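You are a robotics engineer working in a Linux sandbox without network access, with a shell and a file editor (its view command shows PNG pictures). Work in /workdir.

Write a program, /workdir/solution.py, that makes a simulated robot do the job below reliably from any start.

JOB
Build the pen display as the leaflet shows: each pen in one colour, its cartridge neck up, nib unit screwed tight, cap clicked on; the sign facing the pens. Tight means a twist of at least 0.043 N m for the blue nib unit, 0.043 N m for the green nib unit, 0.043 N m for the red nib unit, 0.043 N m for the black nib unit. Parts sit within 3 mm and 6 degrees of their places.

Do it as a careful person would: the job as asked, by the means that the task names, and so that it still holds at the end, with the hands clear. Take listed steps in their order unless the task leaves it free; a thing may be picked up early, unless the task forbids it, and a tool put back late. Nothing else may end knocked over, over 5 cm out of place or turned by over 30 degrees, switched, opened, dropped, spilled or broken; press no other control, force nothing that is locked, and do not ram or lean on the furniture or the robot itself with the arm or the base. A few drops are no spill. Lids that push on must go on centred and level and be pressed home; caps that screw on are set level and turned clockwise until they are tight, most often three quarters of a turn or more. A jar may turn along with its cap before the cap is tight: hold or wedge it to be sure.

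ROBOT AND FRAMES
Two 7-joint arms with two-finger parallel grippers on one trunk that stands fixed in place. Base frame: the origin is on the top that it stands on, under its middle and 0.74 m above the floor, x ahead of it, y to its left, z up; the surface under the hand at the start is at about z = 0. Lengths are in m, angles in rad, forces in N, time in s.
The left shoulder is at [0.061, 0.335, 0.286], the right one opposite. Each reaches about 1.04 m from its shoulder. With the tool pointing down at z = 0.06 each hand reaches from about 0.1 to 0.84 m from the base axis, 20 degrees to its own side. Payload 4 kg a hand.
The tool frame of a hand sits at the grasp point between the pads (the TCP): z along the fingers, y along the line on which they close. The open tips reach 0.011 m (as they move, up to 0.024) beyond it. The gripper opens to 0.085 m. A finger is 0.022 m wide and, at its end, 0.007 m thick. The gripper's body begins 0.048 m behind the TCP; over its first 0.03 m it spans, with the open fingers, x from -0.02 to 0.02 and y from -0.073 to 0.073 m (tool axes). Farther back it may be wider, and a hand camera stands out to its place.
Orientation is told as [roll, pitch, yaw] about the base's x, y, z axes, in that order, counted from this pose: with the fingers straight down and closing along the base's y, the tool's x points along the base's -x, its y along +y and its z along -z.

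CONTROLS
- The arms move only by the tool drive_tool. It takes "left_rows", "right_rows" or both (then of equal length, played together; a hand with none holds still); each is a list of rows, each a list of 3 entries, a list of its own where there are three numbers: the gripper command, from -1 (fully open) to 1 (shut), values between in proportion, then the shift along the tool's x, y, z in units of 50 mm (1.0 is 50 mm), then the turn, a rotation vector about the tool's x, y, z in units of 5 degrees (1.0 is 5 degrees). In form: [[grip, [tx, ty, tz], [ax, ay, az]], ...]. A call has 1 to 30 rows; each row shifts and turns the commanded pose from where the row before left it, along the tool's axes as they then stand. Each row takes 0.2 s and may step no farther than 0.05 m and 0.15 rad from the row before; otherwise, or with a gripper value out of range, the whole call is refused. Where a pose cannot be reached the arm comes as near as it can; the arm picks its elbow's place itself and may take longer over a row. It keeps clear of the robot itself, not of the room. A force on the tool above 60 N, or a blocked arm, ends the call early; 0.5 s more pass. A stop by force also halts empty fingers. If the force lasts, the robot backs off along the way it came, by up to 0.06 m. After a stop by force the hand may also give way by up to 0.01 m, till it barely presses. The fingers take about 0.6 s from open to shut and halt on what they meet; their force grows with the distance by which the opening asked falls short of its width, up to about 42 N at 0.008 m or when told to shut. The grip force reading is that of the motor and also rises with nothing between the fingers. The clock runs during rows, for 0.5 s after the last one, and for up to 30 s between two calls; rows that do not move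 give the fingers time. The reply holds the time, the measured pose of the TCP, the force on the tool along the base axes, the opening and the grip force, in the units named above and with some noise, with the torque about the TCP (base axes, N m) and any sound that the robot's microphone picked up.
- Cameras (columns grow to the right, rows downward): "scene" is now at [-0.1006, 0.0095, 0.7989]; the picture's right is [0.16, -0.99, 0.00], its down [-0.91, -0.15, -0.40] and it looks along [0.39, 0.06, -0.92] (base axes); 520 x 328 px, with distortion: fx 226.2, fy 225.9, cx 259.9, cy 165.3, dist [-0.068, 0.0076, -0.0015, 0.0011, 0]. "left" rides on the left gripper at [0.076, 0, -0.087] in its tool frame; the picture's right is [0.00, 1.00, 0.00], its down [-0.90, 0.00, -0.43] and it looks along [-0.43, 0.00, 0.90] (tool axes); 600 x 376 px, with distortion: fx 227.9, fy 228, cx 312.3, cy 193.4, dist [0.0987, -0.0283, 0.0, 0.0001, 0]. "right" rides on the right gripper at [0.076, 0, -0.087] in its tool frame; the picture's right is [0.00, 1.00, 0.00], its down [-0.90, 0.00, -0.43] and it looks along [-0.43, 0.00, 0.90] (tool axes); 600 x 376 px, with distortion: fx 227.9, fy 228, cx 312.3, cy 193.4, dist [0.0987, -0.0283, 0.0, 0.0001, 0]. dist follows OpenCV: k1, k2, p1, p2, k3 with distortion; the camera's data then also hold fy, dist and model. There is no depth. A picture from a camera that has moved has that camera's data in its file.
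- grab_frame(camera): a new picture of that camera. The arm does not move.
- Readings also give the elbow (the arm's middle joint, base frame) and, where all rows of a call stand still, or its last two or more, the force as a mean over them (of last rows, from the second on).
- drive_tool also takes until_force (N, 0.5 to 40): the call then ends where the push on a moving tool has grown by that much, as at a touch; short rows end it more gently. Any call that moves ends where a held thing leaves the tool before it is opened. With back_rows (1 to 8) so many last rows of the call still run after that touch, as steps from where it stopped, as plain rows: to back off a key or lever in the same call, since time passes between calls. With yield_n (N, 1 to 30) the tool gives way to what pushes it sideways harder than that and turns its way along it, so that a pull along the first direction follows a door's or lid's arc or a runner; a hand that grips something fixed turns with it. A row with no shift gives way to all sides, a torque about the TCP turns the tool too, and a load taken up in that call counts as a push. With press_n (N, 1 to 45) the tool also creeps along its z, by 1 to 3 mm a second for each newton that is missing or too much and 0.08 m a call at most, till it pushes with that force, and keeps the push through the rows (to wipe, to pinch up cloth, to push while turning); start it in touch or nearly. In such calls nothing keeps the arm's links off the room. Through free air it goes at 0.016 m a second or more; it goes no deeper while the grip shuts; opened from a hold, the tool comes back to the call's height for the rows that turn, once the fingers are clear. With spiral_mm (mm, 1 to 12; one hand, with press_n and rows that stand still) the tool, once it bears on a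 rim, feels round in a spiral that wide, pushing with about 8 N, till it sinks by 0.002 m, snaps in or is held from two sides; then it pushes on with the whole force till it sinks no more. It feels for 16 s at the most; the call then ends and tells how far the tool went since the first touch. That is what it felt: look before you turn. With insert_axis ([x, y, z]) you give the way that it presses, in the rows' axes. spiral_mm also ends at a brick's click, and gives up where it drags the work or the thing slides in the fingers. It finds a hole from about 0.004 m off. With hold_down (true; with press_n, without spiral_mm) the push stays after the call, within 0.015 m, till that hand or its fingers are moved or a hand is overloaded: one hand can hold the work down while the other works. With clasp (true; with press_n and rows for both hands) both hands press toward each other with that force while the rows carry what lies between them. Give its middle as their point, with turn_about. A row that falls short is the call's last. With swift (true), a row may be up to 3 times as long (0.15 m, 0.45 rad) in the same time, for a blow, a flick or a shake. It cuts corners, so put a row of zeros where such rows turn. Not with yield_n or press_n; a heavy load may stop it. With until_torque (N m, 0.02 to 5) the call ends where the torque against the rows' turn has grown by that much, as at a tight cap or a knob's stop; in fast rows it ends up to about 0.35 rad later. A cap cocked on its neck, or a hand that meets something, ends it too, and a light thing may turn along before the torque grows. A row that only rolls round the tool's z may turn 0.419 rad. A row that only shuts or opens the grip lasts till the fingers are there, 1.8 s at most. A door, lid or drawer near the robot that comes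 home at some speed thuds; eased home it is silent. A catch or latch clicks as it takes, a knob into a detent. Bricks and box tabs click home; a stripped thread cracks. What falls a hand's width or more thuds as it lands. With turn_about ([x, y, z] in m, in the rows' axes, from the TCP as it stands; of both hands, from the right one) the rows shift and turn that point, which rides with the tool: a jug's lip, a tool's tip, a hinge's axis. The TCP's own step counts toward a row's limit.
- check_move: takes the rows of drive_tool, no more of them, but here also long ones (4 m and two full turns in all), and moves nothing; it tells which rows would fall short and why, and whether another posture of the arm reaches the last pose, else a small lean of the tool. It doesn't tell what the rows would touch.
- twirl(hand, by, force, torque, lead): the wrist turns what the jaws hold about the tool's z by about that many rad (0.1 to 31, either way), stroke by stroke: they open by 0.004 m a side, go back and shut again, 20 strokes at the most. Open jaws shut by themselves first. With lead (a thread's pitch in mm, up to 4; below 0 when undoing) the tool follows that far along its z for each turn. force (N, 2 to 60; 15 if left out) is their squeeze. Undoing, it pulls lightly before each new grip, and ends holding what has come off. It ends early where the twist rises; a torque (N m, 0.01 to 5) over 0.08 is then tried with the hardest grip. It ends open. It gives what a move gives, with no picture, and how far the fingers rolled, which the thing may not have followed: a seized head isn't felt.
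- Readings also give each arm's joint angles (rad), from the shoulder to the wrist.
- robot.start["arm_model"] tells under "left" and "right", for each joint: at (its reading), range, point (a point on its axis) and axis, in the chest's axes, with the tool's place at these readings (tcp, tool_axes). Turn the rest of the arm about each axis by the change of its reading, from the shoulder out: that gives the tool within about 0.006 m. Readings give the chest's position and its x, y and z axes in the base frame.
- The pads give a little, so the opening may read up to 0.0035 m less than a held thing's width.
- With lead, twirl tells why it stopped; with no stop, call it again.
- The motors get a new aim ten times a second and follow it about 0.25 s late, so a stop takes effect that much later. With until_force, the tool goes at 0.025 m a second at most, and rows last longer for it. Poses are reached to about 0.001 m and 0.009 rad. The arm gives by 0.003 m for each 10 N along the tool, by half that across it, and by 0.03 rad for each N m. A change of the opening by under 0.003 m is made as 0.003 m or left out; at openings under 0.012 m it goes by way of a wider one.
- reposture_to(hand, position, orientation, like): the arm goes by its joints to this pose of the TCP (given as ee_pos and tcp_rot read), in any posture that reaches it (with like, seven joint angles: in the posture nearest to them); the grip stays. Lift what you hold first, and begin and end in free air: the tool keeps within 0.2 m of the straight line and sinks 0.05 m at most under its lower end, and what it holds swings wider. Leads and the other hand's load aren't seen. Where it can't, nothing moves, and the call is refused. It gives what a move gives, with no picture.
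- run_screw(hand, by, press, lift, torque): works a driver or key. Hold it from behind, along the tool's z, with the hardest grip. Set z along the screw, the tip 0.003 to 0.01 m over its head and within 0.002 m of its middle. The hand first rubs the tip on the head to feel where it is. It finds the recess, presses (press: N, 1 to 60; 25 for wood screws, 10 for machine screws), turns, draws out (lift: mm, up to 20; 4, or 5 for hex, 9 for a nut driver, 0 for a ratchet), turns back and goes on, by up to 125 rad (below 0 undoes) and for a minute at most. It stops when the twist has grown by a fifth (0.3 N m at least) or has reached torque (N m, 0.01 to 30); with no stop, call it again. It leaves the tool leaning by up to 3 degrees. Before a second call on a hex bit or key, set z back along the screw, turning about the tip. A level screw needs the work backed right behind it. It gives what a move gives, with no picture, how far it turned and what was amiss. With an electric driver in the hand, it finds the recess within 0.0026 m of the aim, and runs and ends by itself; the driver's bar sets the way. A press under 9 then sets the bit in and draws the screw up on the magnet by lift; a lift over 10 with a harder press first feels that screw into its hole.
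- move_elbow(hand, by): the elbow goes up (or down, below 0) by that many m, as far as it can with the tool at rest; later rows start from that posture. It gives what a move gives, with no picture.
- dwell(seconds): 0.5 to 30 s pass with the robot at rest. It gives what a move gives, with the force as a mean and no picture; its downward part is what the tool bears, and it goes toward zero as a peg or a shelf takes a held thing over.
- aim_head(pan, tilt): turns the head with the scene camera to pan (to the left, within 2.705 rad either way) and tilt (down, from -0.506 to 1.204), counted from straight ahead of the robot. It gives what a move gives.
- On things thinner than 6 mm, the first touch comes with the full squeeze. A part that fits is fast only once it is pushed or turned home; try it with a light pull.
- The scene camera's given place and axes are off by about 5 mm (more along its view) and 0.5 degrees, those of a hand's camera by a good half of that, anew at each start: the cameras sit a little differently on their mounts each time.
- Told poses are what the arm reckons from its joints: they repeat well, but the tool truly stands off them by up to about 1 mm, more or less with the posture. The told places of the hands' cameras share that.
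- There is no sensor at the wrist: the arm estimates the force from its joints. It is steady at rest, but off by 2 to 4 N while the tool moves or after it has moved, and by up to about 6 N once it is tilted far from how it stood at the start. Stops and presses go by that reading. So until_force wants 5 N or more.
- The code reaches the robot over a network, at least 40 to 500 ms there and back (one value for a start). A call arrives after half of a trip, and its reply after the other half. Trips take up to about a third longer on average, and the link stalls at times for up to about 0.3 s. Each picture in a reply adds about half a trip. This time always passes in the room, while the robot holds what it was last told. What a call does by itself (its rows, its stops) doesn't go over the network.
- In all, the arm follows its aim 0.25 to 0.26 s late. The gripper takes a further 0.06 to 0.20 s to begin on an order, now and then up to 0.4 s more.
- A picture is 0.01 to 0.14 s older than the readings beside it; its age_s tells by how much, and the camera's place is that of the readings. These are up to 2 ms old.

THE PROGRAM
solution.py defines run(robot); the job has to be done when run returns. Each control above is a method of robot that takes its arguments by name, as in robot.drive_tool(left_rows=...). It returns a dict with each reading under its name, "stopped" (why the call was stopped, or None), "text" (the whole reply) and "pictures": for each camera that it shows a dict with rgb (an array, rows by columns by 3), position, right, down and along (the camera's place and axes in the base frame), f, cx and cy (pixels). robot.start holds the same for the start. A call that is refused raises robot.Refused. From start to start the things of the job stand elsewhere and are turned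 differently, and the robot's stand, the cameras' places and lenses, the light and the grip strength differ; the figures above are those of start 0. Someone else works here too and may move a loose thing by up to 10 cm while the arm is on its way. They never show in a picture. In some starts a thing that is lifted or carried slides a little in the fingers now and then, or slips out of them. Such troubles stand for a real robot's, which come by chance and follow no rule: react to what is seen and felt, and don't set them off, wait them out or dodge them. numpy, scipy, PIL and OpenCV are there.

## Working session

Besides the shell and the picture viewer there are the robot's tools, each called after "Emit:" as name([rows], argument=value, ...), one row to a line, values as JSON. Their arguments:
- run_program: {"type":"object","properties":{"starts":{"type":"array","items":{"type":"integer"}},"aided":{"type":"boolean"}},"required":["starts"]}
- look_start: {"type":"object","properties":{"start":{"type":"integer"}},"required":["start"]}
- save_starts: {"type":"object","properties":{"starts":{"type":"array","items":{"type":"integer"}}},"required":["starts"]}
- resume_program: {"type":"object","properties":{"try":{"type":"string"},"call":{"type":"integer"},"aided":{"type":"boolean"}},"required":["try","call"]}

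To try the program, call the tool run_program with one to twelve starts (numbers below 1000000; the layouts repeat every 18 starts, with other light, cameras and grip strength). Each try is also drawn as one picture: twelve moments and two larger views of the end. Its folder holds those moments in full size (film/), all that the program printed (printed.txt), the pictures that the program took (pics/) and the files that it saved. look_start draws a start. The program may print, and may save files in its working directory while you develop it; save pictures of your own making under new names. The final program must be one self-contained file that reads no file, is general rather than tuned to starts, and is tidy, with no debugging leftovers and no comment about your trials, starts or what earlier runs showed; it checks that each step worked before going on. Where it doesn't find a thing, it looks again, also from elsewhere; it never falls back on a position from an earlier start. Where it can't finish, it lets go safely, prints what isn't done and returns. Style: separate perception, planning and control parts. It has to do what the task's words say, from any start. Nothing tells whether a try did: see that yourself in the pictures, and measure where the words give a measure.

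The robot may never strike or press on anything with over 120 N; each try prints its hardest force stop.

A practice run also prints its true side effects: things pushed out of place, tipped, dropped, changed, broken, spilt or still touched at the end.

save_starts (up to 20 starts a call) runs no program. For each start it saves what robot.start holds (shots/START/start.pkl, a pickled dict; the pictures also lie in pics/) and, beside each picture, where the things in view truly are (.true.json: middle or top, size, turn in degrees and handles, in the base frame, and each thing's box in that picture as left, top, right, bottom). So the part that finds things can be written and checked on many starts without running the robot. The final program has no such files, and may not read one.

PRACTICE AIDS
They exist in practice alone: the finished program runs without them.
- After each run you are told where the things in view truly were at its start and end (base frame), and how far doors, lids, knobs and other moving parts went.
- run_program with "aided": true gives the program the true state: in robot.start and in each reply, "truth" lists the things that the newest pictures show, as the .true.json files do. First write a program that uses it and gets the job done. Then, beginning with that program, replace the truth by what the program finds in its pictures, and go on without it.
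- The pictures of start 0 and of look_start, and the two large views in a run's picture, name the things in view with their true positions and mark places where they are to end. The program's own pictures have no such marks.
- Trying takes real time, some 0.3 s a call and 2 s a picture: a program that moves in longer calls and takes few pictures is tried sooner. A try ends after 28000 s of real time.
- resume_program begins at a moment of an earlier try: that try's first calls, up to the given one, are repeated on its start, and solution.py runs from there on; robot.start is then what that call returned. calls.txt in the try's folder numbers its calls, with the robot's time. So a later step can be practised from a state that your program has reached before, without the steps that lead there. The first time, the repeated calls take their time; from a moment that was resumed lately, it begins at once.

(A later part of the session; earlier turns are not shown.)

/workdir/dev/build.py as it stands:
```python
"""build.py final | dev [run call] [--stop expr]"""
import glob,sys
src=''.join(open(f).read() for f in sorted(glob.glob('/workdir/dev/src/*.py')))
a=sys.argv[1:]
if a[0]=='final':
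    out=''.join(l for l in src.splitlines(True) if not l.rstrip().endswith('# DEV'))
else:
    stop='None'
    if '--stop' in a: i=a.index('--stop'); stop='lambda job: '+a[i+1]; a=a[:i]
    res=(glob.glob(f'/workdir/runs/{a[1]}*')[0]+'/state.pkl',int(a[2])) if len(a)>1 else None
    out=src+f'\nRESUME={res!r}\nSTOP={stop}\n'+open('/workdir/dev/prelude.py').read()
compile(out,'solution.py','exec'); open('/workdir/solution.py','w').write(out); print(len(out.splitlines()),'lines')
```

```bash
cd /workdir && python dev/exp.py 026_start147 593 blue dev/b2.txt
```

```text
2782 lines
```

Emit:
resume_program(try="026_start147", call=593, aided=true)

```text
start 147: the program ran to its end; ended at 1060 s after 28 calls; force stops 0; side effects: none; picture: runs/032_start147/film.png
truly, at the start (base frame, m): pen stand middle [0.288, -0.171, 0.015], turned -1.0 degrees; blue pen barrel middle [0.335, 0.055, 0.049], turned -90.0 degrees; green pen barrel middle [0.335, 0.155, 0.049], turned -90.0 degrees; red pen barrel middle [0.335, 0.005, 0.049], turned -90.0 degrees; red ink cartridge middle [0.283, 0.155, 0.043], turned -90.0 degrees; black pen barrel middle [0.335, 0.105, 0.049], turned -90.0 degrees; purple ink bottle middle [0.268, -0.552, 0.041], turned -152.0 degrees; orange ink bottle middle [0.383, -0.365, 0.041], turned -103.0 degrees; pen sign middle [0.393, 0.08, 0.061], turned -90.0 degrees; blue nib unit middle [0.351, -0.313, 0.006], turned -131.0 degrees; blue pen cap middle [0.319, -0.417, 0.021], turned 145.0 degrees; green nib unit middle [0.299, -0.461, 0.018], turned -136.0 degrees; green pen cap middle [0.335, -0.375, 0.036], turned 90.0 degrees; red nib unit middle [0.234, -0.37, 0.011], turned -75.0 degrees; red pen cap middle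 [0.341, -0.569, 0.016], turned -127.0 degrees; black nib unit middle [0.269, -0.328, 0.011], turned 61.0 degrees
truly, at the end (base frame, m): pen stand middle [0.288, -0.171, 0.015], turned -1.0 degrees; blue pen barrel middle [0.215, -0.2, 0.051], turned -61.0 degrees; green pen barrel middle [0.264, -0.2, 0.051], turned -121.0 degrees; green ink cartridge middle [0.264, -0.2, 0.071], turned -90.0 degrees; red pen barrel middle [0.311, -0.201, 0.051], turned -120.0 degrees; red ink cartridge middle [0.311, -0.201, 0.071], turned -55.0 degrees; black pen barrel middle [0.36, -0.202, 0.051], turned -61.0 degrees; black ink cartridge middle [0.359, -0.202, 0.071], turned -90.0 degrees; purple ink bottle middle [0.268, -0.552, 0.041], turned -152.0 degrees; orange ink bottle middle [0.383, -0.365, 0.041], turned -103.0 degrees; pen sign middle [0.393, 0.08, 0.061], turned -90.0 degrees; blue nib unit middle [0.215, -0.2, 0.118], turned 49.0 degrees; blue pen cap middle [0.319, -0.417, 0.021], turned 145.0 degrees; green nib unit middle [0.299, -0.461, 0.018], turned -136.0 degrees; green pen cap middle [0.335, -0.375, 0.036], turned 90.0 degrees; red nib unit middle [0.234, -0.37, 0.011], turned -75.0 degrees
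start [-0.1  0.1] h 7.6 F [ 0.9 -0.9  1.7] nib [ 1. -2. 69.] t2 cart [ 0.  0. 20.] t1 barrel [ 215. -199.   51.] t0
lowered [2.1 1.5] h 5.6 F [0.6 0.3 0.2] nib [ 2.  0. 67.] t1 cart [ 1.  0. 20.] t1 barrel [ 216. -200.   51.] t1
open [2.1 1.5] h 5.6 F [ 0.6  0.1 -0.4] nib [ 0.  0. 67.] t0 cart [ 0.  1. 20.] t0 barrel [ 215. -200.   51.] t0
away [3.7 2.6] h 80.5 F [0.  0.  2.2] nib [ 0.  0. 67.] t0 cart [ 0.  1. 20.] t0 barrel [ 215. -200.   51.] t0
 598 1027.7 lowered blue nib unit [0. 0. 0.] [ 0.6  -0.1  10.75]
 601 1032.3 lowered blue nib unit [1.2 0.  0. ] [ 1.   -0.5  10.75]
 604 1036.5 lowered blue nib unit [-1.2  0.   0. ] [-0.7  -1.   10.85]
 607 1041.0 lowered blue nib unit [0.  1.2 0. ] [-0.4   1.1   7.45]
 610 1045.1 lowered blue nib unit [-0.  -1.2  0. ] [ 0.1  -1.4  10.55]
 613 1049.9 lowered blue nib unit [1.34 1.34 0.  ] [2.1  1.6  5.55]
```

```bash
cd /workdir && python dev/exp.py 026_start154 590 blue dev/b2.txt
```

```text
2782 lines
```

Emit:
resume_program(try="026_start154", call=590, aided=true)

```text
start 154: the program ran to its end; ended at 1034 s after 16 calls; force stops 0; side effects: none; picture: runs/033_start154/film.png
truly, at the start (base frame, m): pen stand middle [0.345, -0.144, 0.015], turned -1.0 degrees; blue pen barrel middle [0.335, 0.155, 0.049], turned -90.0 degrees; blue ink cartridge middle [0.283, 0.205, 0.043], turned -90.0 degrees; green pen barrel middle [0.335, 0.255, 0.049], turned -90.0 degrees; red pen barrel middle [0.335, 0.105, 0.049], turned -90.0 degrees; red ink cartridge middle [0.283, 0.255, 0.043], turned -90.0 degrees; black pen barrel middle [0.335, 0.205, 0.049], turned -90.0 degrees; black ink cartridge middle [0.283, 0.155, 0.043], turned -90.0 degrees; purple ink bottle middle [0.376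, -0.51, 0.016], turned 1.0 degrees; orange ink bottle middle [0.398, -0.322, 0.041], turned 23.0 degrees; pen sign middle [0.393, 0.18, 0.061], turned -90.0 degrees; blue nib unit middle [0.27, -0.483, 0.006], turned 59.0 degrees; blue pen cap middle [0.33, -0.346, 0.021], turned -142.0 degrees; green nib unit middle [0.29, -0.232, 0.014], turned 110.0 degrees; green pen cap middle [0.31, -0.301, 0.021], turned -121.0 degrees; red nib unit middle [0.426, -0.219, 0.006], turned -121.0 degrees
truly, at the end (base frame, m): pen stand middle [0.345, -0.144, 0.015], turned -1.0 degrees; blue pen barrel middle [0.272, -0.172, 0.051], turned -61.0 degrees; green pen barrel middle [0.32, -0.174, 0.051], turned -61.0 degrees; green ink cartridge middle [0.32, -0.174, 0.071], turned -92.0 degrees; red pen barrel middle [0.368, -0.175, 0.051], turned -62.0 degrees; red ink cartridge middle [0.368, -0.175, 0.071], turned -58.0 degrees; black pen barrel middle [0.416, -0.176, 0.051], turned -61.0 degrees; black ink cartridge middle [0.416, -0.176, 0.071], turned -70.0 degrees; purple ink bottle middle [0.376, -0.51, 0.016], turned 1.0 degrees; orange ink bottle middle [0.398, -0.322, 0.041], turned 23.0 degrees; pen sign middle [0.393, 0.18, 0.061], turned -90.0 degrees; blue nib unit middle [0.272, -0.172, 0.118], turned 128.0 degrees; blue pen cap middle [0.33, -0.346, 0.021], turned -142.0 degrees; green nib unit middle [0.29, -0.232, 0.014], turned 110.0 degrees; green pen cap middle [0.31, -0.301, 0.021], turned -121.0 degrees; red nib unit middle [0.426, -0.219, 0.006], turned -121.0 degrees
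start [-0.1  0. ] h 7.6 F [-3.  -1.8  2.1] nib [ 0.  0. 69.] t2 cart [ 0.  0. 20.] t0 barrel [ 272. -173.   51.] t0
lowered [ 1.2 -0.1] h 5.6 F [-0.2  0.   2.5] nib [ 1.  0. 67.] t1 cart [ 0.  1. 20.] t1 barrel [ 272. -173.   51.] t1
open [ 1.1 -0.1] h 5.6 F [-2.1  0.3  1.9] nib [ 0.  0. 67.] t0 cart [-1.  0. 20.] t0 barrel [ 272. -172.   51.] t0
away [-0.1  5.2] h 79.9 F [-1.2 -1.2  0. ] nib [ 0.  0. 67.] t0 cart [-1.  0. 20.] t0 barrel [ 272. -172.   51.] t0
 595 1019.5 lowered blue nib unit [0. 0. 0.] [0.1  0.   7.69]
 598 1025.2 lowered blue nib unit [1.2 0.  0. ] [ 1.7  -0.3   5.59]
```

```bash
cd /workdir && cp -r dev/src dev/src_034 && python dev/build.py final && awk 'length>120' solution.py | wc -l && python -m pyflakes solution.py 2>&1 | head; python dev/build.py dev
```

```text
2675 lines
0
python3.13: No module named pyflakes
2782 lines
```

Emit:
run_program(starts=[171,189,180,164,169,170,173,177,178,174,175,168], aided=false)

```text
start 171: the program ran to its end; ended at 2391 s after 1536 calls; force stops 0; side effects: none; picture: runs/034_start171/film.png
truly, at the start (base frame, m): pen stand middle [0.25, 0.027, 0.015], turned 26.0 degrees; blue pen barrel middle [0.294, 0.249, 0.049], turned -94.0 degrees; blue ink cartridge middle [0.245, 0.303, 0.043], turned -94.0 degrees; green pen barrel middle [0.301, 0.348, 0.049], turned -94.0 degrees; green ink cartridge middle [0.238, 0.203, 0.043], turned -94.0 degrees; red pen barrel middle [0.29, 0.199, 0.049], turned -94.0 degrees; red ink cartridge middle [0.249, 0.352, 0.043], turned -94.0 degrees; black pen barrel middle [0.297, 0.299, 0.049], turned -94.0 degrees; black ink cartridge middle [0.242, 0.253, 0.043], turned -94.0 degrees; purple ink bottle middle [0.345, -0.232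, 0.041], turned -28.0 degrees; orange ink bottle middle [0.359, -0.148, 0.041], turned -156.0 degrees; pen sign middle [0.353, 0.269, 0.061], turned -94.0 degrees; blue nib unit middle [0.174, -0.247, 0.006], turned 128.0 degrees; blue pen cap middle [0.268, -0.33, 0.021], turned -175.0 degrees; green nib unit middle [0.385, -0.289, 0.006], turned 12.0 degrees; green pen cap middle [0.152, -0.299, 0.009], turned -11.0 degrees
truly, at the end (base frame, m): pen stand middle [0.25, 0.027, 0.015], turned 26.0 degrees; blue pen barrel middle [0.199, -0.031, 0.051], turned -97.0 degrees; green pen barrel middle [0.242, -0.01, 0.051], turned -97.0 degrees; red pen barrel middle [0.285, 0.011, 0.051], turned -96.0 degrees; black pen barrel middle [0.328, 0.032, 0.051], turned -97.0 degrees; purple ink bottle middle [0.162, 0.015, 0.037], turned -179.0 degrees; orange ink bottle middle [0.314, 0.089, 0.037], turned 174.0 degrees; pen sign middle [0.235, 0.059, 0.063], turned 26.0 degrees; blue nib unit middle [0.199, -0.031, 0.112], turned 173.0 degrees; blue pen cap middle [0.199, -0.031, 0.124], turned -34.0 degrees; green nib unit middle [0.242, -0.01, 0.112], turned -131.0 degrees; green pen cap middle [0.242, -0.01, 0.124], turned 27.0 degrees; red nib unit middle [0.285, 0.011, 0.112], turned -49.0 degrees; red pen cap middle [0.285, 0.011, 0.124], turned -146.0 degrees; black nib unit middle [0.328, 0.032, 0.112], turned -16.0 degrees; black pen cap middle [0.328, 0.032, 0.124], turned -35.0 degrees
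The display is built.

start 189: the program ran to its end; ended at 3272 s after 1782 calls; force stops 0; side effects: none; picture: runs/034_start189/film.png
truly, at the start (base frame, m): pen stand middle [0.25, 0.027, 0.015], turned 26.0 degrees; blue pen barrel middle [0.294, 0.249, 0.049], turned -94.0 degrees; blue ink cartridge middle [0.245, 0.303, 0.043], turned -94.0 degrees; green pen barrel middle [0.301, 0.348, 0.049], turned -94.0 degrees; red pen barrel middle [0.29, 0.199, 0.049], turned -94.0 degrees; red ink cartridge middle [0.249, 0.352, 0.043], turned -94.0 degrees; black pen barrel middle [0.297, 0.299, 0.049], turned -94.0 degrees; purple ink bottle middle [0.345, -0.232, 0.041], turned -28.0 degrees; orange ink bottle middle [0.359, -0.148, 0.041], turned -156.0 degrees; pen sign middle [0.353, 0.269, 0.061], turned -94.0 degrees; blue nib unit middle [0.174, -0.247, 0.006], turned 128.0 degrees; blue pen cap middle [0.268, -0.33, 0.021], turned -175.0 degrees; green nib unit middle [0.385, -0.289, 0.006], turned 12.0 degrees; green pen cap middle [0.152, -0.299, 0.009], turned -11.0 degrees; red nib unit middle [0.316, -0.281, 0.018], turned -120.0 degrees; red pen cap middle [0.245, -0.199, 0.021], turned 59.0 degrees
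truly, at the end (base frame, m): pen stand middle [0.25, 0.027, 0.015], turned 26.0 degrees; blue pen barrel middle [0.199, -0.031, 0.051], turned -97.0 degrees; green pen barrel middle [0.242, -0.01, 0.051], turned -97.0 degrees; red pen barrel middle [0.285, 0.011, 0.051], turned -97.0 degrees; black pen barrel middle [0.328, 0.032, 0.051], turned -96.0 degrees; purple ink bottle middle [0.163, 0.014, 0.037], turned -1.0 degrees; orange ink bottle middle [0.314, 0.088, 0.037], turned 167.0 degrees; pen sign middle [0.235, 0.059, 0.063], turned 26.0 degrees; blue nib unit middle [0.199, -0.031, 0.112], turned -166.0 degrees; blue pen cap middle [0.199, -0.031, 0.124], turned -30.0 degrees; green nib unit middle [0.242, -0.01, 0.112], turned -138.0 degrees; green pen cap middle [0.242, -0.01, 0.124], turned 26.0 degrees; red nib unit middle [0.285, 0.011, 0.112], turned -45.0 degrees; red pen cap middle [0.285, 0.011, 0.124], turned -165.0 degrees; black nib unit middle [0.328, 0.032, 0.112], turned -17.0 degrees; black pen cap middle [0.328, 0.032, 0.124], turned -26.0 degrees
The display is built.

start 180: the program ran to its end; ended at 2720 s after 1585 calls; force stops 0; side effects: none; picture: runs/034_start180/film.png
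truly, at the start (base frame, m): pen stand middle [0.296, -0.034, 0.015], turned -153.0 degrees; blue pen barrel middle [0.335, 0.205, 0.049], turned -90.0 degrees; blue ink cartridge middle [0.283, 0.255, 0.043], turned -90.0 degrees; green pen barrel middle [0.335, 0.305, 0.049], turned -90.0 degrees; green ink cartridge middle [0.283, 0.155, 0.043], turned -90.0 degrees; red pen barrel middle [0.335, 0.155, 0.049], turned -90.0 degrees; red ink cartridge middle [0.283, 0.305, 0.043], turned -90.0 degrees; black pen barrel middle [0.335, 0.255, 0.049], turned -90.0 degrees; black ink cartridge middle [0.283, 0.205, 0.043], turned -90.0 degrees; purple ink bottle middle [0.358, -0.313, 0.041], turned 37.0 degrees; orange ink bottle middle [0.402, -0.251, 0.041], turned -131.0 degrees; pen sign middle [0.393, 0.23, 0.061], turned -90.0 degrees; blue nib unit middle [0.219, -0.221, 0.006], turned -37.0 degrees; blue pen cap middle [0.326, -0.129, 0.009], turned 128.0 degrees; green nib unit middle [0.246, -0.311, 0.014], turned -150.0 degrees; green pen cap middle [0.304, -0.331, 0.021], turned 115.0 degrees
truly, at the end (base frame, m): pen stand middle [0.296, -0.034, 0.015], turned -153.0 degrees; blue pen barrel middle [0.347, 0.025, 0.051], turned -96.0 degrees; green pen barrel middle [0.304, 0.003, 0.051], turned -96.0 degrees; red pen barrel middle [0.261, -0.018, 0.051], turned -95.0 degrees; black pen barrel middle [0.219, -0.04, 0.051], turned -96.0 degrees; purple ink bottle middle [0.384, -0.02, 0.037], turned 34.0 degrees; orange ink bottle middle [0.233, -0.096, 0.037], turned -165.0 degrees; pen sign middle [0.313, -0.065, 0.063], turned -153.0 degrees; blue nib unit middle [0.347, 0.025, 0.112], turned -57.0 degrees; blue pen cap middle [0.347, 0.025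, 0.124], turned 71.0 degrees; green nib unit middle [0.304, 0.003, 0.112], turned 45.0 degrees; green pen cap middle [0.304, 0.003, 0.124], turned -19.0 degrees; red nib unit middle [0.261, -0.018, 0.112], turned -16.0 degrees; red pen cap middle [0.261, -0.018, 0.124], turned -49.0 degrees; black nib unit middle [0.219, -0.04, 0.112], turned 13.0 degrees; black pen cap middle [0.219, -0.04, 0.124], turned 131.0 degrees
The display is built.

start 164: the program ran to its end; ended at 3005 s after 1545 calls; force stops 0; side effects: none; picture: runs/034_start164/film.png
truly, at the start (base frame, m): pen stand middle [0.224, -0.131, 0.015], turned 14.0 degrees; blue pen barrel middle [0.285, 0.105, 0.049], turned -90.0 degrees; blue ink cartridge middle [0.233, 0.155, 0.043], turned -90.0 degrees; green pen barrel middle [0.285, 0.205, 0.049], turned -90.0 degrees; red pen barrel middle [0.285, 0.055, 0.049], turned -90.0 degrees; red ink cartridge middle [0.233, 0.205, 0.043], turned -90.0 degrees; black pen barrel middle [0.285, 0.155, 0.049], turned -90.0 degrees; purple ink bottle middle [0.346, -0.435, 0.041], turned -80.0 degrees; orange ink bottle middle [0.338, -0.35, 0.041], turned -90.0 degrees; pen sign middle [0.343, 0.13, 0.061], turned -90.0 degrees; blue nib unit middle [0.359, -0.525, 0.006], turned -111.0 degrees; blue pen cap middle [0.285, -0.375, 0.036], turned 90.0 degrees; green nib unit middle [0.374, -0.284, 0.006], turned -65.0 degrees; green pen cap middle [0.306, -0.307, 0.021], turned 62.0 degrees; red pen cap middle [0.227, -0.345, 0.021], turned 44.0 degrees; black pen cap middle [0.242, -0.49, 0.021], turned 84.0 degrees
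truly, at the end (base frame, m): pen stand middle [0.224, -0.131, 0.015], turned 14.0 degrees; blue pen barrel middle [0.161, -0.177, 0.051], turned -108.0 degrees; green pen barrel middle [0.208, -0.166, 0.051], turned -110.0 degrees; red pen barrel middle [0.255, -0.155, 0.051], turned -109.0 degrees; black pen barrel middle [0.301, -0.143, 0.051], turned -110.0 degrees; purple ink bottle middle [0.136, -0.125, 0.037], turned 85.0 degrees; orange ink bottle middle [0.301, -0.084, 0.037], turned 78.0 degrees; pen sign middle [0.216, -0.098, 0.063], turned 13.0 degrees; blue nib unit middle [0.161, -0.177, 0.112], turned -13.0 degrees; blue pen cap middle [0.161, -0.177, 0.124], turned -38.0 degrees; green nib unit middle [0.208, -0.166, 0.112], turned -29.0 degrees; green pen cap middle [0.208, -0.166, 0.124], turned -18.0 degrees; red nib unit middle [0.255, -0.155, 0.112], turned 136.0 degrees; red pen cap middle [0.255, -0.155, 0.124], turned -2.0 degrees; black nib unit middle [0.301, -0.143, 0.112], turned 82.0 degrees; black pen cap middle [0.301, -0.143, 0.124], turned -30.0 degrees
The display is built.

start 169: the program ran to its end; ended at 2662 s after 1661 calls; force stops 0; side effects: none; picture: runs/034_start169/film.png
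truly, at the start (base frame, m): pen stand middle [0.337, -0.125, 0.015], turned 149.0 degrees; blue pen barrel middle [0.335, 0.105, 0.049], turned -90.0 degrees; green pen barrel middle [0.335, 0.205, 0.049], turned -90.0 degrees; red pen barrel middle [0.335, 0.055, 0.049], turned -90.0 degrees; black pen barrel middle [0.335, 0.155, 0.049], turned -90.0 degrees; purple ink bottle middle [0.388, -0.45, 0.041], turned -90.0 degrees; orange ink bottle middle [0.383, -0.503, 0.041], turned -154.0 degrees; pen sign middle [0.393, 0.13, 0.061], turned -90.0 degrees; blue nib unit middle [0.399, -0.311, 0.018], turned 34.0 degrees; blue pen cap middle [0.384, -0.346, 0.021], turned -3.0 degrees; green nib unit middle [0.396, -0.399, 0.018], turned -18.0 degrees; green pen cap middle [0.217, -0.451, 0.009], turned 2.0 degrees; red nib unit middle [0.332, -0.514, 0.014], turned -94.0 degrees; red pen cap middle [0.221, -0.532, 0.009], turned 57.0 degrees; black nib unit middle [0.286, -0.504, 0.018], turned -91.0 degrees; black pen cap middle [0.361, -0.309, 0.021], turned 5.0 degrees
truly, at the end (base frame, m): pen stand middle [0.337, -0.125, 0.015], turned 149.0 degrees; blue pen barrel middle [0.414, -0.136, 0.051], turned -93.0 degrees; green pen barrel middle [0.373, -0.111, 0.051], turned 28.0 degrees; red pen barrel middle [0.332, -0.087, 0.051], turned -93.0 degrees; black pen barrel middle [0.29, -0.062, 0.051], turned 26.0 degrees; purple ink bottle middle [0.396, -0.191, 0.037], turned -61.0 degrees; orange ink bottle middle [0.251, -0.104, 0.037], turned 149.0 degrees; pen sign middle [0.319, -0.155, 0.063], turned 149.0 degrees; blue nib unit middle [0.414, -0.136, 0.112], turned 34.0 degrees; blue pen cap middle [0.414, -0.136, 0.124], turned -112.0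 degrees; green nib unit middle [0.373, -0.111, 0.112], turned -50.0 degrees; green pen cap middle [0.373, -0.111, 0.124], turned 72.0 degrees; red nib unit middle [0.332, -0.087, 0.112], turned -35.0 degrees; red pen cap middle [0.332, -0.087, 0.124], turned -12.0 degrees; black nib unit middle [0.29, -0.062, 0.112], turned -57.0 degrees; black pen cap middle [0.29, -0.062, 0.124], turned 105.0 degrees
The display is built.

start 170: the program ran to its end; ended at 2604 s after 1553 calls; force stops 0; side effects: none; picture: runs/034_start170/film.png
truly, at the start (base frame, m): pen stand middle [0.319, -0.027, 0.015], turned 25.0 degrees; blue pen barrel middle [0.335, 0.205, 0.049], turned -90.0 degrees; green pen barrel middle [0.335, 0.305, 0.049], turned -90.0 degrees; green ink cartridge middle [0.283, 0.155, 0.043], turned -90.0 degrees; red pen barrel middle [0.335, 0.155, 0.049], turned -90.0 degrees; red ink cartridge middle [0.283, 0.305, 0.043], turned -90.0 degrees; black pen barrel middle [0.335, 0.255, 0.049], turned -90.0 degrees; black ink cartridge middle [0.283, 0.205, 0.043], turned -90.0 degrees; purple ink bottle middle [0.405, -0.459, 0.016], turned 1.0 degrees; orange ink bottle middle [0.464, -0.263, 0.016], turned 91.0 degrees; pen sign middle [0.393, 0.23, 0.061], turned -90.0 degrees; blue nib unit middle [0.233, -0.346, 0.006], turned -42.0 degrees; blue pen cap middle [0.303, -0.276, 0.021], turned -23.0 degrees; green nib unit middle [0.338, -0.177, 0.012], turned 138.0 degrees; green pen cap middle [0.384, -0.321, 0.021], turned 87.0 degrees; red nib unit middle [0.283, -0.164, 0.006], turned 133.0 degrees
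truly, at the end (base frame, m): pen stand middle [0.319, -0.027, 0.015], turned 25.0 degrees; blue pen barrel middle [0.266, -0.085, 0.051], turned -36.0 degrees; green pen barrel middle [0.31, -0.065, 0.051], turned -97.0 degrees; red pen barrel middle [0.353, -0.045, 0.051], turned -98.0 degrees; black pen barrel middle [0.397, -0.025, 0.051], turned -98.0 degrees; purple ink bottle middle [0.231, -0.038, 0.037], turned 37.0 degrees; orange ink bottle middle [0.386, 0.033, 0.037], turned -157.0 degrees; pen sign middle [0.304, 0.006, 0.063], turned 25.0 degrees; blue nib unit middle [0.266, -0.085, 0.112], turned 74.0 degrees; blue pen cap middle [0.266, -0.085, 0.124], turned -51.0 degrees; green nib unit middle [0.31, -0.065, 0.112], turned -33.0 degrees; green pen cap middle [0.31, -0.065, 0.124], turned -33.0 degrees; red nib unit middle [0.353, -0.045, 0.112], turned 162.0 degrees; red pen cap middle [0.353, -0.045, 0.124], turned 141.0 degrees; black nib unit middle [0.397, -0.025, 0.112], turned -110.0 degrees; black pen cap middle [0.397, -0.025, 0.124], turned 7.0 degrees
The display is built.

start 173: the program ran to its end; ended at 2619 s after 1431 calls; force stops 0; side effects: none; picture: runs/034_start173/film.png
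truly, at the start (base frame, m): pen stand middle [0.316, -0.116, 0.015], turned 170.0 degrees; blue pen barrel middle [0.335, 0.105, 0.049], turned -90.0 degrees; blue ink cartridge middle [0.283, 0.155, 0.043], turned -90.0 degrees; green pen barrel middle [0.335, 0.205, 0.049], turned -90.0 degrees; green ink cartridge middle [0.283, 0.055, 0.043], turned -90.0 degrees; red pen barrel middle [0.335, 0.055, 0.049], turned -90.0 degrees; red ink cartridge middle [0.283, 0.205, 0.043], turned -90.0 degrees; black pen barrel middle [0.335, 0.155, 0.049], turned -90.0 degrees; black ink cartridge middle [0.283, 0.105, 0.043], turned -90.0 degrees; purple ink bottle middle [0.371, -0.461, 0.041], turned 45.0 degrees; orange ink bottle middle [0.406, -0.389, 0.041], turned -128.0 degrees; pen sign middle [0.393, 0.13, 0.061], turned -90.0 degrees; blue nib unit middle [0.301, -0.357, 0.018], turned -98.0 degrees; blue pen cap middle [0.356, -0.252, 0.009], turned 115.0 degrees; green nib unit middle [0.237, -0.329, 0.006], turned -176.0 degrees; green pen cap middle [0.286, -0.394, 0.021], turned -94.0 degrees
truly, at the end (base frame, m): pen stand middle [0.316, -0.116, 0.015], turned 170.0 degrees; blue pen barrel middle [0.392, -0.099, 0.051], turned -72.0 degrees; green pen barrel middle [0.345, -0.091, 0.051], turned -72.0 degrees; red pen barrel middle [0.298, -0.082, 0.051], turned -72.0 degrees; black pen barrel middle [0.25, -0.074, 0.051], turned -72.0 degrees; purple ink bottle middle [0.395, -0.156, 0.037], turned 67.0 degrees; orange ink bottle middle [0.227, -0.128, 0.037], turned -47.0 degrees; pen sign middle [0.311, -0.149, 0.063], turned 170.0 degrees; blue nib unit middle [0.392, -0.099, 0.112], turned -32.0 degrees; blue pen cap middle [0.392, -0.099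, 0.124], turned 123.0 degrees; green nib unit middle [0.345, -0.091, 0.112], turned 39.0 degrees; green pen cap middle [0.345, -0.091, 0.124], turned -103.0 degrees; red nib unit middle [0.298, -0.082, 0.112], turned 2.0 degrees; red pen cap middle [0.298, -0.082, 0.124], turned 155.0 degrees; black nib unit middle [0.25, -0.074, 0.112], turned 41.0 degrees; black pen cap middle [0.25, -0.074, 0.124], turned 97.0 degrees
The display is built.

start 177: the program ran to its end; ended at 2706 s after 1727 calls; force stops 0; side effects: none; picture: runs/034_start177/film.png
truly, at the start (base frame, m): pen stand middle [0.25, -0.044, 0.015], turned 8.0 degrees; blue pen barrel middle [0.285, 0.205, 0.049], turned -90.0 degrees; blue ink cartridge middle [0.233, 0.255, 0.043], turned -90.0 degrees; green pen barrel middle [0.285, 0.305, 0.049], turned -90.0 degrees; red pen barrel middle [0.285, 0.155, 0.049], turned -90.0 degrees; red ink cartridge middle [0.233, 0.305, 0.043], turned -90.0 degrees; black pen barrel middle [0.285, 0.255, 0.049], turned -90.0 degrees; black ink cartridge middle [0.233, 0.205, 0.043], turned -90.0 degrees; purple ink bottle middle [0.331, -0.308, 0.041], turned 21.0 degrees; orange ink bottle middle [0.409, -0.215, 0.016], turned 92.0 degrees; pen sign middle [0.343, 0.23, 0.061], turned -90.0 degrees; blue nib unit middle [0.321, -0.4, 0.018], turned -50.0 degrees; blue pen cap middle [0.258, -0.343, 0.021], turned -12.0 degrees; green nib unit middle [0.182, -0.32, 0.006], turned -178.0 degrees; green pen cap middle [0.265, -0.177, 0.009], turned 83.0 degrees; red nib unit middle [0.226, -0.303, 0.018], turned 158.0 degrees
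truly, at the end (base frame, m): pen stand middle [0.25, -0.044, 0.015], turned 8.0 degrees; blue pen barrel middle [0.183, -0.084, 0.051], turned -114.0 degrees; green pen barrel middle [0.231, -0.077, 0.051], turned -55.0 degrees; red pen barrel middle [0.279, -0.07, 0.051], turned -113.0 degrees; black pen barrel middle [0.326, -0.063, 0.051], turned -115.0 degrees; purple ink bottle middle [0.162, -0.03, 0.037], turned -121.0 degrees; orange ink bottle middle [0.33, -0.006, 0.037], turned -121.0 degrees; pen sign middle [0.246, -0.008, 0.063], turned 9.0 degrees; blue nib unit middle [0.183, -0.084, 0.112], turned -77.0 degrees; blue pen cap middle [0.183, -0.084, 0.124], turned -52.0 degrees; green nib unit middle [0.231, -0.077, 0.112], turned -126.0 degrees; green pen cap middle [0.231, -0.077, 0.124], turned 98.0 degrees; red nib unit middle [0.279, -0.07, 0.112], turned 18.0 degrees; red pen cap middle [0.279, -0.07, 0.124], turned -54.0 degrees; black nib unit middle [0.326, -0.063, 0.112], turned 69.0 degrees; black pen cap middle [0.326, -0.063, 0.124], turned -5.0 degrees
The display is built.

start 178: the program ran to its end; ended at 2699 s after 1709 calls; force stops 0; side effects: none; picture: runs/034_start178/film.png
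truly, at the start (base frame, m): pen stand middle [0.391, -0.122, 0.015], turned -101.0 degrees; blue pen barrel middle [0.335, 0.105, 0.049], turned -90.0 degrees; green pen barrel middle [0.335, 0.205, 0.049], turned -90.0 degrees; red pen barrel middle [0.335, 0.055, 0.049], turned -90.0 degrees; red ink cartridge middle [0.283, 0.205, 0.043], turned -90.0 degrees; black pen barrel middle [0.335, 0.155, 0.049], turned -90.0 degrees; black ink cartridge middle [0.283, 0.105, 0.043], turned -90.0 degrees; purple ink bottle middle [0.388, -0.45, 0.041], turned -90.0 degrees; orange ink bottle middle [0.455, -0.36, 0.016], turned 90.0 degrees; pen sign middle [0.393, 0.13, 0.061], turned -90.0 degrees; blue nib unit middle [0.259, -0.528, 0.006], turned -64.0 degrees; blue pen cap middle [0.348, -0.309, 0.021], turned -86.0 degrees; green nib unit middle [0.292, -0.358, 0.018], turned 117.0 degrees; green pen cap middle [0.427, -0.31, 0.016], turned -27.0 degrees; red nib unit middle [0.354, -0.515, 0.006], turned 97.0 degrees; red pen cap middle [0.4, -0.408, 0.021], turned -164.0 degrees
truly, at the end (base frame, m): pen stand middle [0.391, -0.122, 0.015], turned -101.0 degrees; blue pen barrel middle [0.374, -0.046, 0.051], turned 77.0 degrees; green pen barrel middle [0.366, -0.093, 0.051], turned -44.0 degrees; red pen barrel middle [0.357, -0.14, 0.051], turned -103.0 degrees; black pen barrel middle [0.348, -0.187, 0.051], turned -43.0 degrees; purple ink bottle middle [0.433, -0.043, 0.037], turned -108.0 degrees; orange ink bottle middle [0.401, -0.211, 0.037], turned -151.0 degrees; pen sign middle [0.425, -0.127, 0.063], turned -101.0 degrees; blue nib unit middle [0.374, -0.046, 0.112], turned -116.0 degrees; blue pen cap middle [0.374, -0.046, 0.124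], turned -48.0 degrees; green nib unit middle [0.366, -0.093, 0.112], turned -38.0 degrees; green pen cap middle [0.366, -0.093, 0.124], turned -22.0 degrees; red nib unit middle [0.357, -0.14, 0.112], turned -13.0 degrees; red pen cap middle [0.357, -0.14, 0.124], turned -91.0 degrees; black nib unit middle [0.348, -0.187, 0.112], turned -27.0 degrees; black pen cap middle [0.348, -0.187, 0.124], turned 126.0 degrees
The display is built.

start 174: the program ran to its end; ended at 2635 s after 1430 calls; force stops 0; side effects: none; picture: runs/034_start174/film.png
truly, at the start (base frame, m): pen stand middle [0.302, 0.043, 0.015], turned 166.0 degrees; blue pen barrel middle [0.337, 0.295, 0.049], turned -91.0 degrees; blue ink cartridge middle [0.286, 0.346, 0.043], turned -91.0 degrees; green pen barrel middle [0.339, 0.395, 0.049], turned -91.0 degrees; green ink cartridge middle [0.284, 0.246, 0.043], turned -91.0 degrees; red pen barrel middle [0.336, 0.245, 0.049], turned -91.0 degrees; red ink cartridge middle [0.287, 0.396, 0.043], turned -91.0 degrees; black pen barrel middle [0.338, 0.345, 0.049], turned -91.0 degrees; black ink cartridge middle [0.285, 0.296, 0.043], turned -91.0 degrees; purple ink bottle middle [0.287, -0.247, 0.041], turned 96.0 degrees; orange ink bottle middle [0.368, -0.169, 0.041], turned -126.0 degrees; pen sign middle [0.396, 0.319, 0.061], turned -91.0 degrees; blue nib unit middle [0.247, -0.185, 0.014], turned -133.0 degrees; blue pen cap middle [0.317, -0.196, 0.021], turned 179.0 degrees; green nib unit middle [0.45, -0.118, 0.006], turned -151.0 degrees; green pen cap middle [0.321, -0.085, 0.017], turned 119.0 degrees
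truly, at the end (base frame, m): pen stand middle [0.302, 0.043, 0.015], turned 166.0 degrees; blue pen barrel middle [0.379, 0.055, 0.051], turned -77.0 degrees; green pen barrel middle [0.332, 0.067, 0.051], turned -136.0 degrees; red pen barrel middle [0.286, 0.078, 0.051], turned -76.0 degrees; black pen barrel middle [0.239, 0.089, 0.051], turned -76.0 degrees; purple ink bottle middle [0.378, -0.003, 0.037], turned 112.0 degrees; orange ink bottle middle [0.212, 0.038, 0.037], turned 100.0 degrees; pen sign middle [0.295, 0.01, 0.063], turned 166.0 degrees; blue nib unit middle [0.379, 0.055, 0.112], turned 31.0 degrees; blue pen cap middle [0.379, 0.055, 0.124], turned -87.0 degrees; green nib unit middle [0.332, 0.067, 0.112], turned -36.0 degrees; green pen cap middle [0.332, 0.067, 0.124], turned -33.0 degrees; red nib unit middle [0.286, 0.078, 0.112], turned 157.0 degrees; red pen cap middle [0.286, 0.078, 0.124], turned 17.0 degrees; black nib unit middle [0.239, 0.089, 0.112], turned -67.0 degrees; black pen cap middle [0.239, 0.089, 0.124], turned -58.0 degrees
The display is built.

start 175: the program ran to its end; ended at 2913 s after 1588 calls; force stops 0; side effects: none; picture: runs/034_start175/film.png
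truly, at the start (base frame, m): pen stand middle [0.231, -0.163, 0.015], turned 3.0 degrees; blue pen barrel middle [0.285, 0.055, 0.049], turned -90.0 degrees; blue ink cartridge middle [0.233, 0.105, 0.043], turned -90.0 degrees; green pen barrel middle [0.285, 0.155, 0.049], turned -90.0 degrees; green ink cartridge middle [0.233, 0.005, 0.043], turned -90.0 degrees; red pen barrel middle [0.285, 0.005, 0.049], turned -90.0 degrees; red ink cartridge middle [0.233, 0.155, 0.043], turned -90.0 degrees; black pen barrel middle [0.285, 0.105, 0.049], turned -90.0 degrees; black ink cartridge middle [0.233, 0.055, 0.043], turned -90.0 degrees; purple ink bottle middle [0.209, -0.407, 0.041], turned 126.0 degrees; pen sign middle [0.343, 0.08, 0.061], turned -90.0 degrees; blue nib unit middle [0.299, -0.59, 0.006], turned -73.0 degrees; blue pen cap middle [0.345, -0.482, 0.021], turned -100.0 degrees; green nib unit middle [0.259, -0.583, 0.006], turned -43.0 degrees; green pen cap middle [0.257, -0.418, 0.021], turned 155.0 degrees; red nib unit middle [0.246, -0.291, 0.006], turned 77.0 degrees
truly, at the end (base frame, m): pen stand middle [0.231, -0.163, 0.015], turned 3.0 degrees; blue pen barrel middle [0.161, -0.197, 0.051], turned -119.0 degrees; green pen barrel middle [0.209, -0.194, 0.051], turned -119.0 degrees; red pen barrel middle [0.257, -0.192, 0.051], turned 122.0 degrees; black pen barrel middle [0.305, -0.189, 0.051], turned -120.0 degrees; purple ink bottle middle [0.144, -0.142, 0.037], turned -142.0 degrees; orange ink bottle middle [0.314, -0.132, 0.037], turned -91.0 degrees; pen sign middle [0.229, -0.128, 0.063], turned 3.0 degrees; blue nib unit middle [0.161, -0.197, 0.112], turned 142.0 degrees; blue pen cap middle [0.161, -0.197,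 0.124], turned -11.0 degrees; green nib unit middle [0.209, -0.194, 0.112], turned 158.0 degrees; green pen cap middle [0.209, -0.194, 0.124], turned -39.0 degrees; red nib unit middle [0.257, -0.192, 0.112], turned 23.0 degrees; red pen cap middle [0.257, -0.192, 0.124], turned -72.0 degrees; black nib unit middle [0.305, -0.189, 0.112], turned -131.0 degrees; black pen cap middle [0.305, -0.189, 0.124], turned -73.0 degrees
The display is built.

start 168: the program ran to its end; ended at 2703 s after 1568 calls; force stops 0; side effects: none; picture: runs/034_start168/film.png
truly, at the start (base frame, m): pen stand middle [0.273, -0.141, 0.015], turned -25.0 degrees; blue pen barrel middle [0.335, 0.105, 0.049], turned -90.0 degrees; blue ink cartridge middle [0.283, 0.155, 0.043], turned -90.0 degrees; green pen barrel middle [0.335, 0.205, 0.049], turned -90.0 degrees; green ink cartridge middle [0.283, 0.055, 0.043], turned -90.0 degrees; red pen barrel middle [0.335, 0.055, 0.049], turned -90.0 degrees; red ink cartridge middle [0.283, 0.205, 0.043], turned -90.0 degrees; black pen barrel middle [0.335, 0.155, 0.049], turned -90.0 degrees; black ink cartridge middle [0.283, 0.105, 0.043], turned -90.0 degrees; purple ink bottle middle [0.406, -0.548, 0.016], turned -180.0 degrees; orange ink bottle middle [0.414, -0.327, 0.041], turned -132.0 degrees; pen sign middle [0.393, 0.13, 0.061], turned -90.0 degrees; blue nib unit middle [0.365, -0.359, 0.018], turned 103.0 degrees; blue pen cap middle [0.386, -0.402, 0.021], turned -45.0 degrees; green nib unit middle [0.218, -0.426, 0.006], turned -20.0 degrees; green pen cap middle [0.39, -0.252, 0.009], turned -148.0 degrees
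truly, at the end (base frame, m): pen stand middle [0.273, -0.141, 0.015], turned -25.0 degrees; blue pen barrel middle [0.195, -0.138, 0.051], turned -88.0 degrees; green pen barrel middle [0.238, -0.158, 0.051], turned -87.0 degrees; red pen barrel middle [0.282, -0.178, 0.051], turned -87.0 degrees; black pen barrel middle [0.326, -0.198, 0.051], turned -86.0 degrees; purple ink bottle middle [0.207, -0.081, 0.037], turned 40.0 degrees; orange ink bottle middle [0.36, -0.152, 0.037], turned 172.0 degrees; pen sign middle [0.288, -0.109, 0.063], turned -25.0 degrees; blue nib unit middle [0.195, -0.138, 0.112], turned -38.0 degrees; blue pen cap middle [0.195, -0.138, 0.124], turned -70.0 degrees; green nib unit middle [0.238, -0.158, 0.112], turned 41.0 degrees; green pen cap middle [0.238, -0.158, 0.124], turned 150.0 degrees; red nib unit middle [0.282, -0.178, 0.112], turned -74.0 degrees; red pen cap middle [0.282, -0.178, 0.124], turned -9.0 degrees; black nib unit middle [0.326, -0.198, 0.112], turned 47.0 degrees; black pen cap middle [0.326, -0.198, 0.124], turned -11.0 degrees
The display is built.
```

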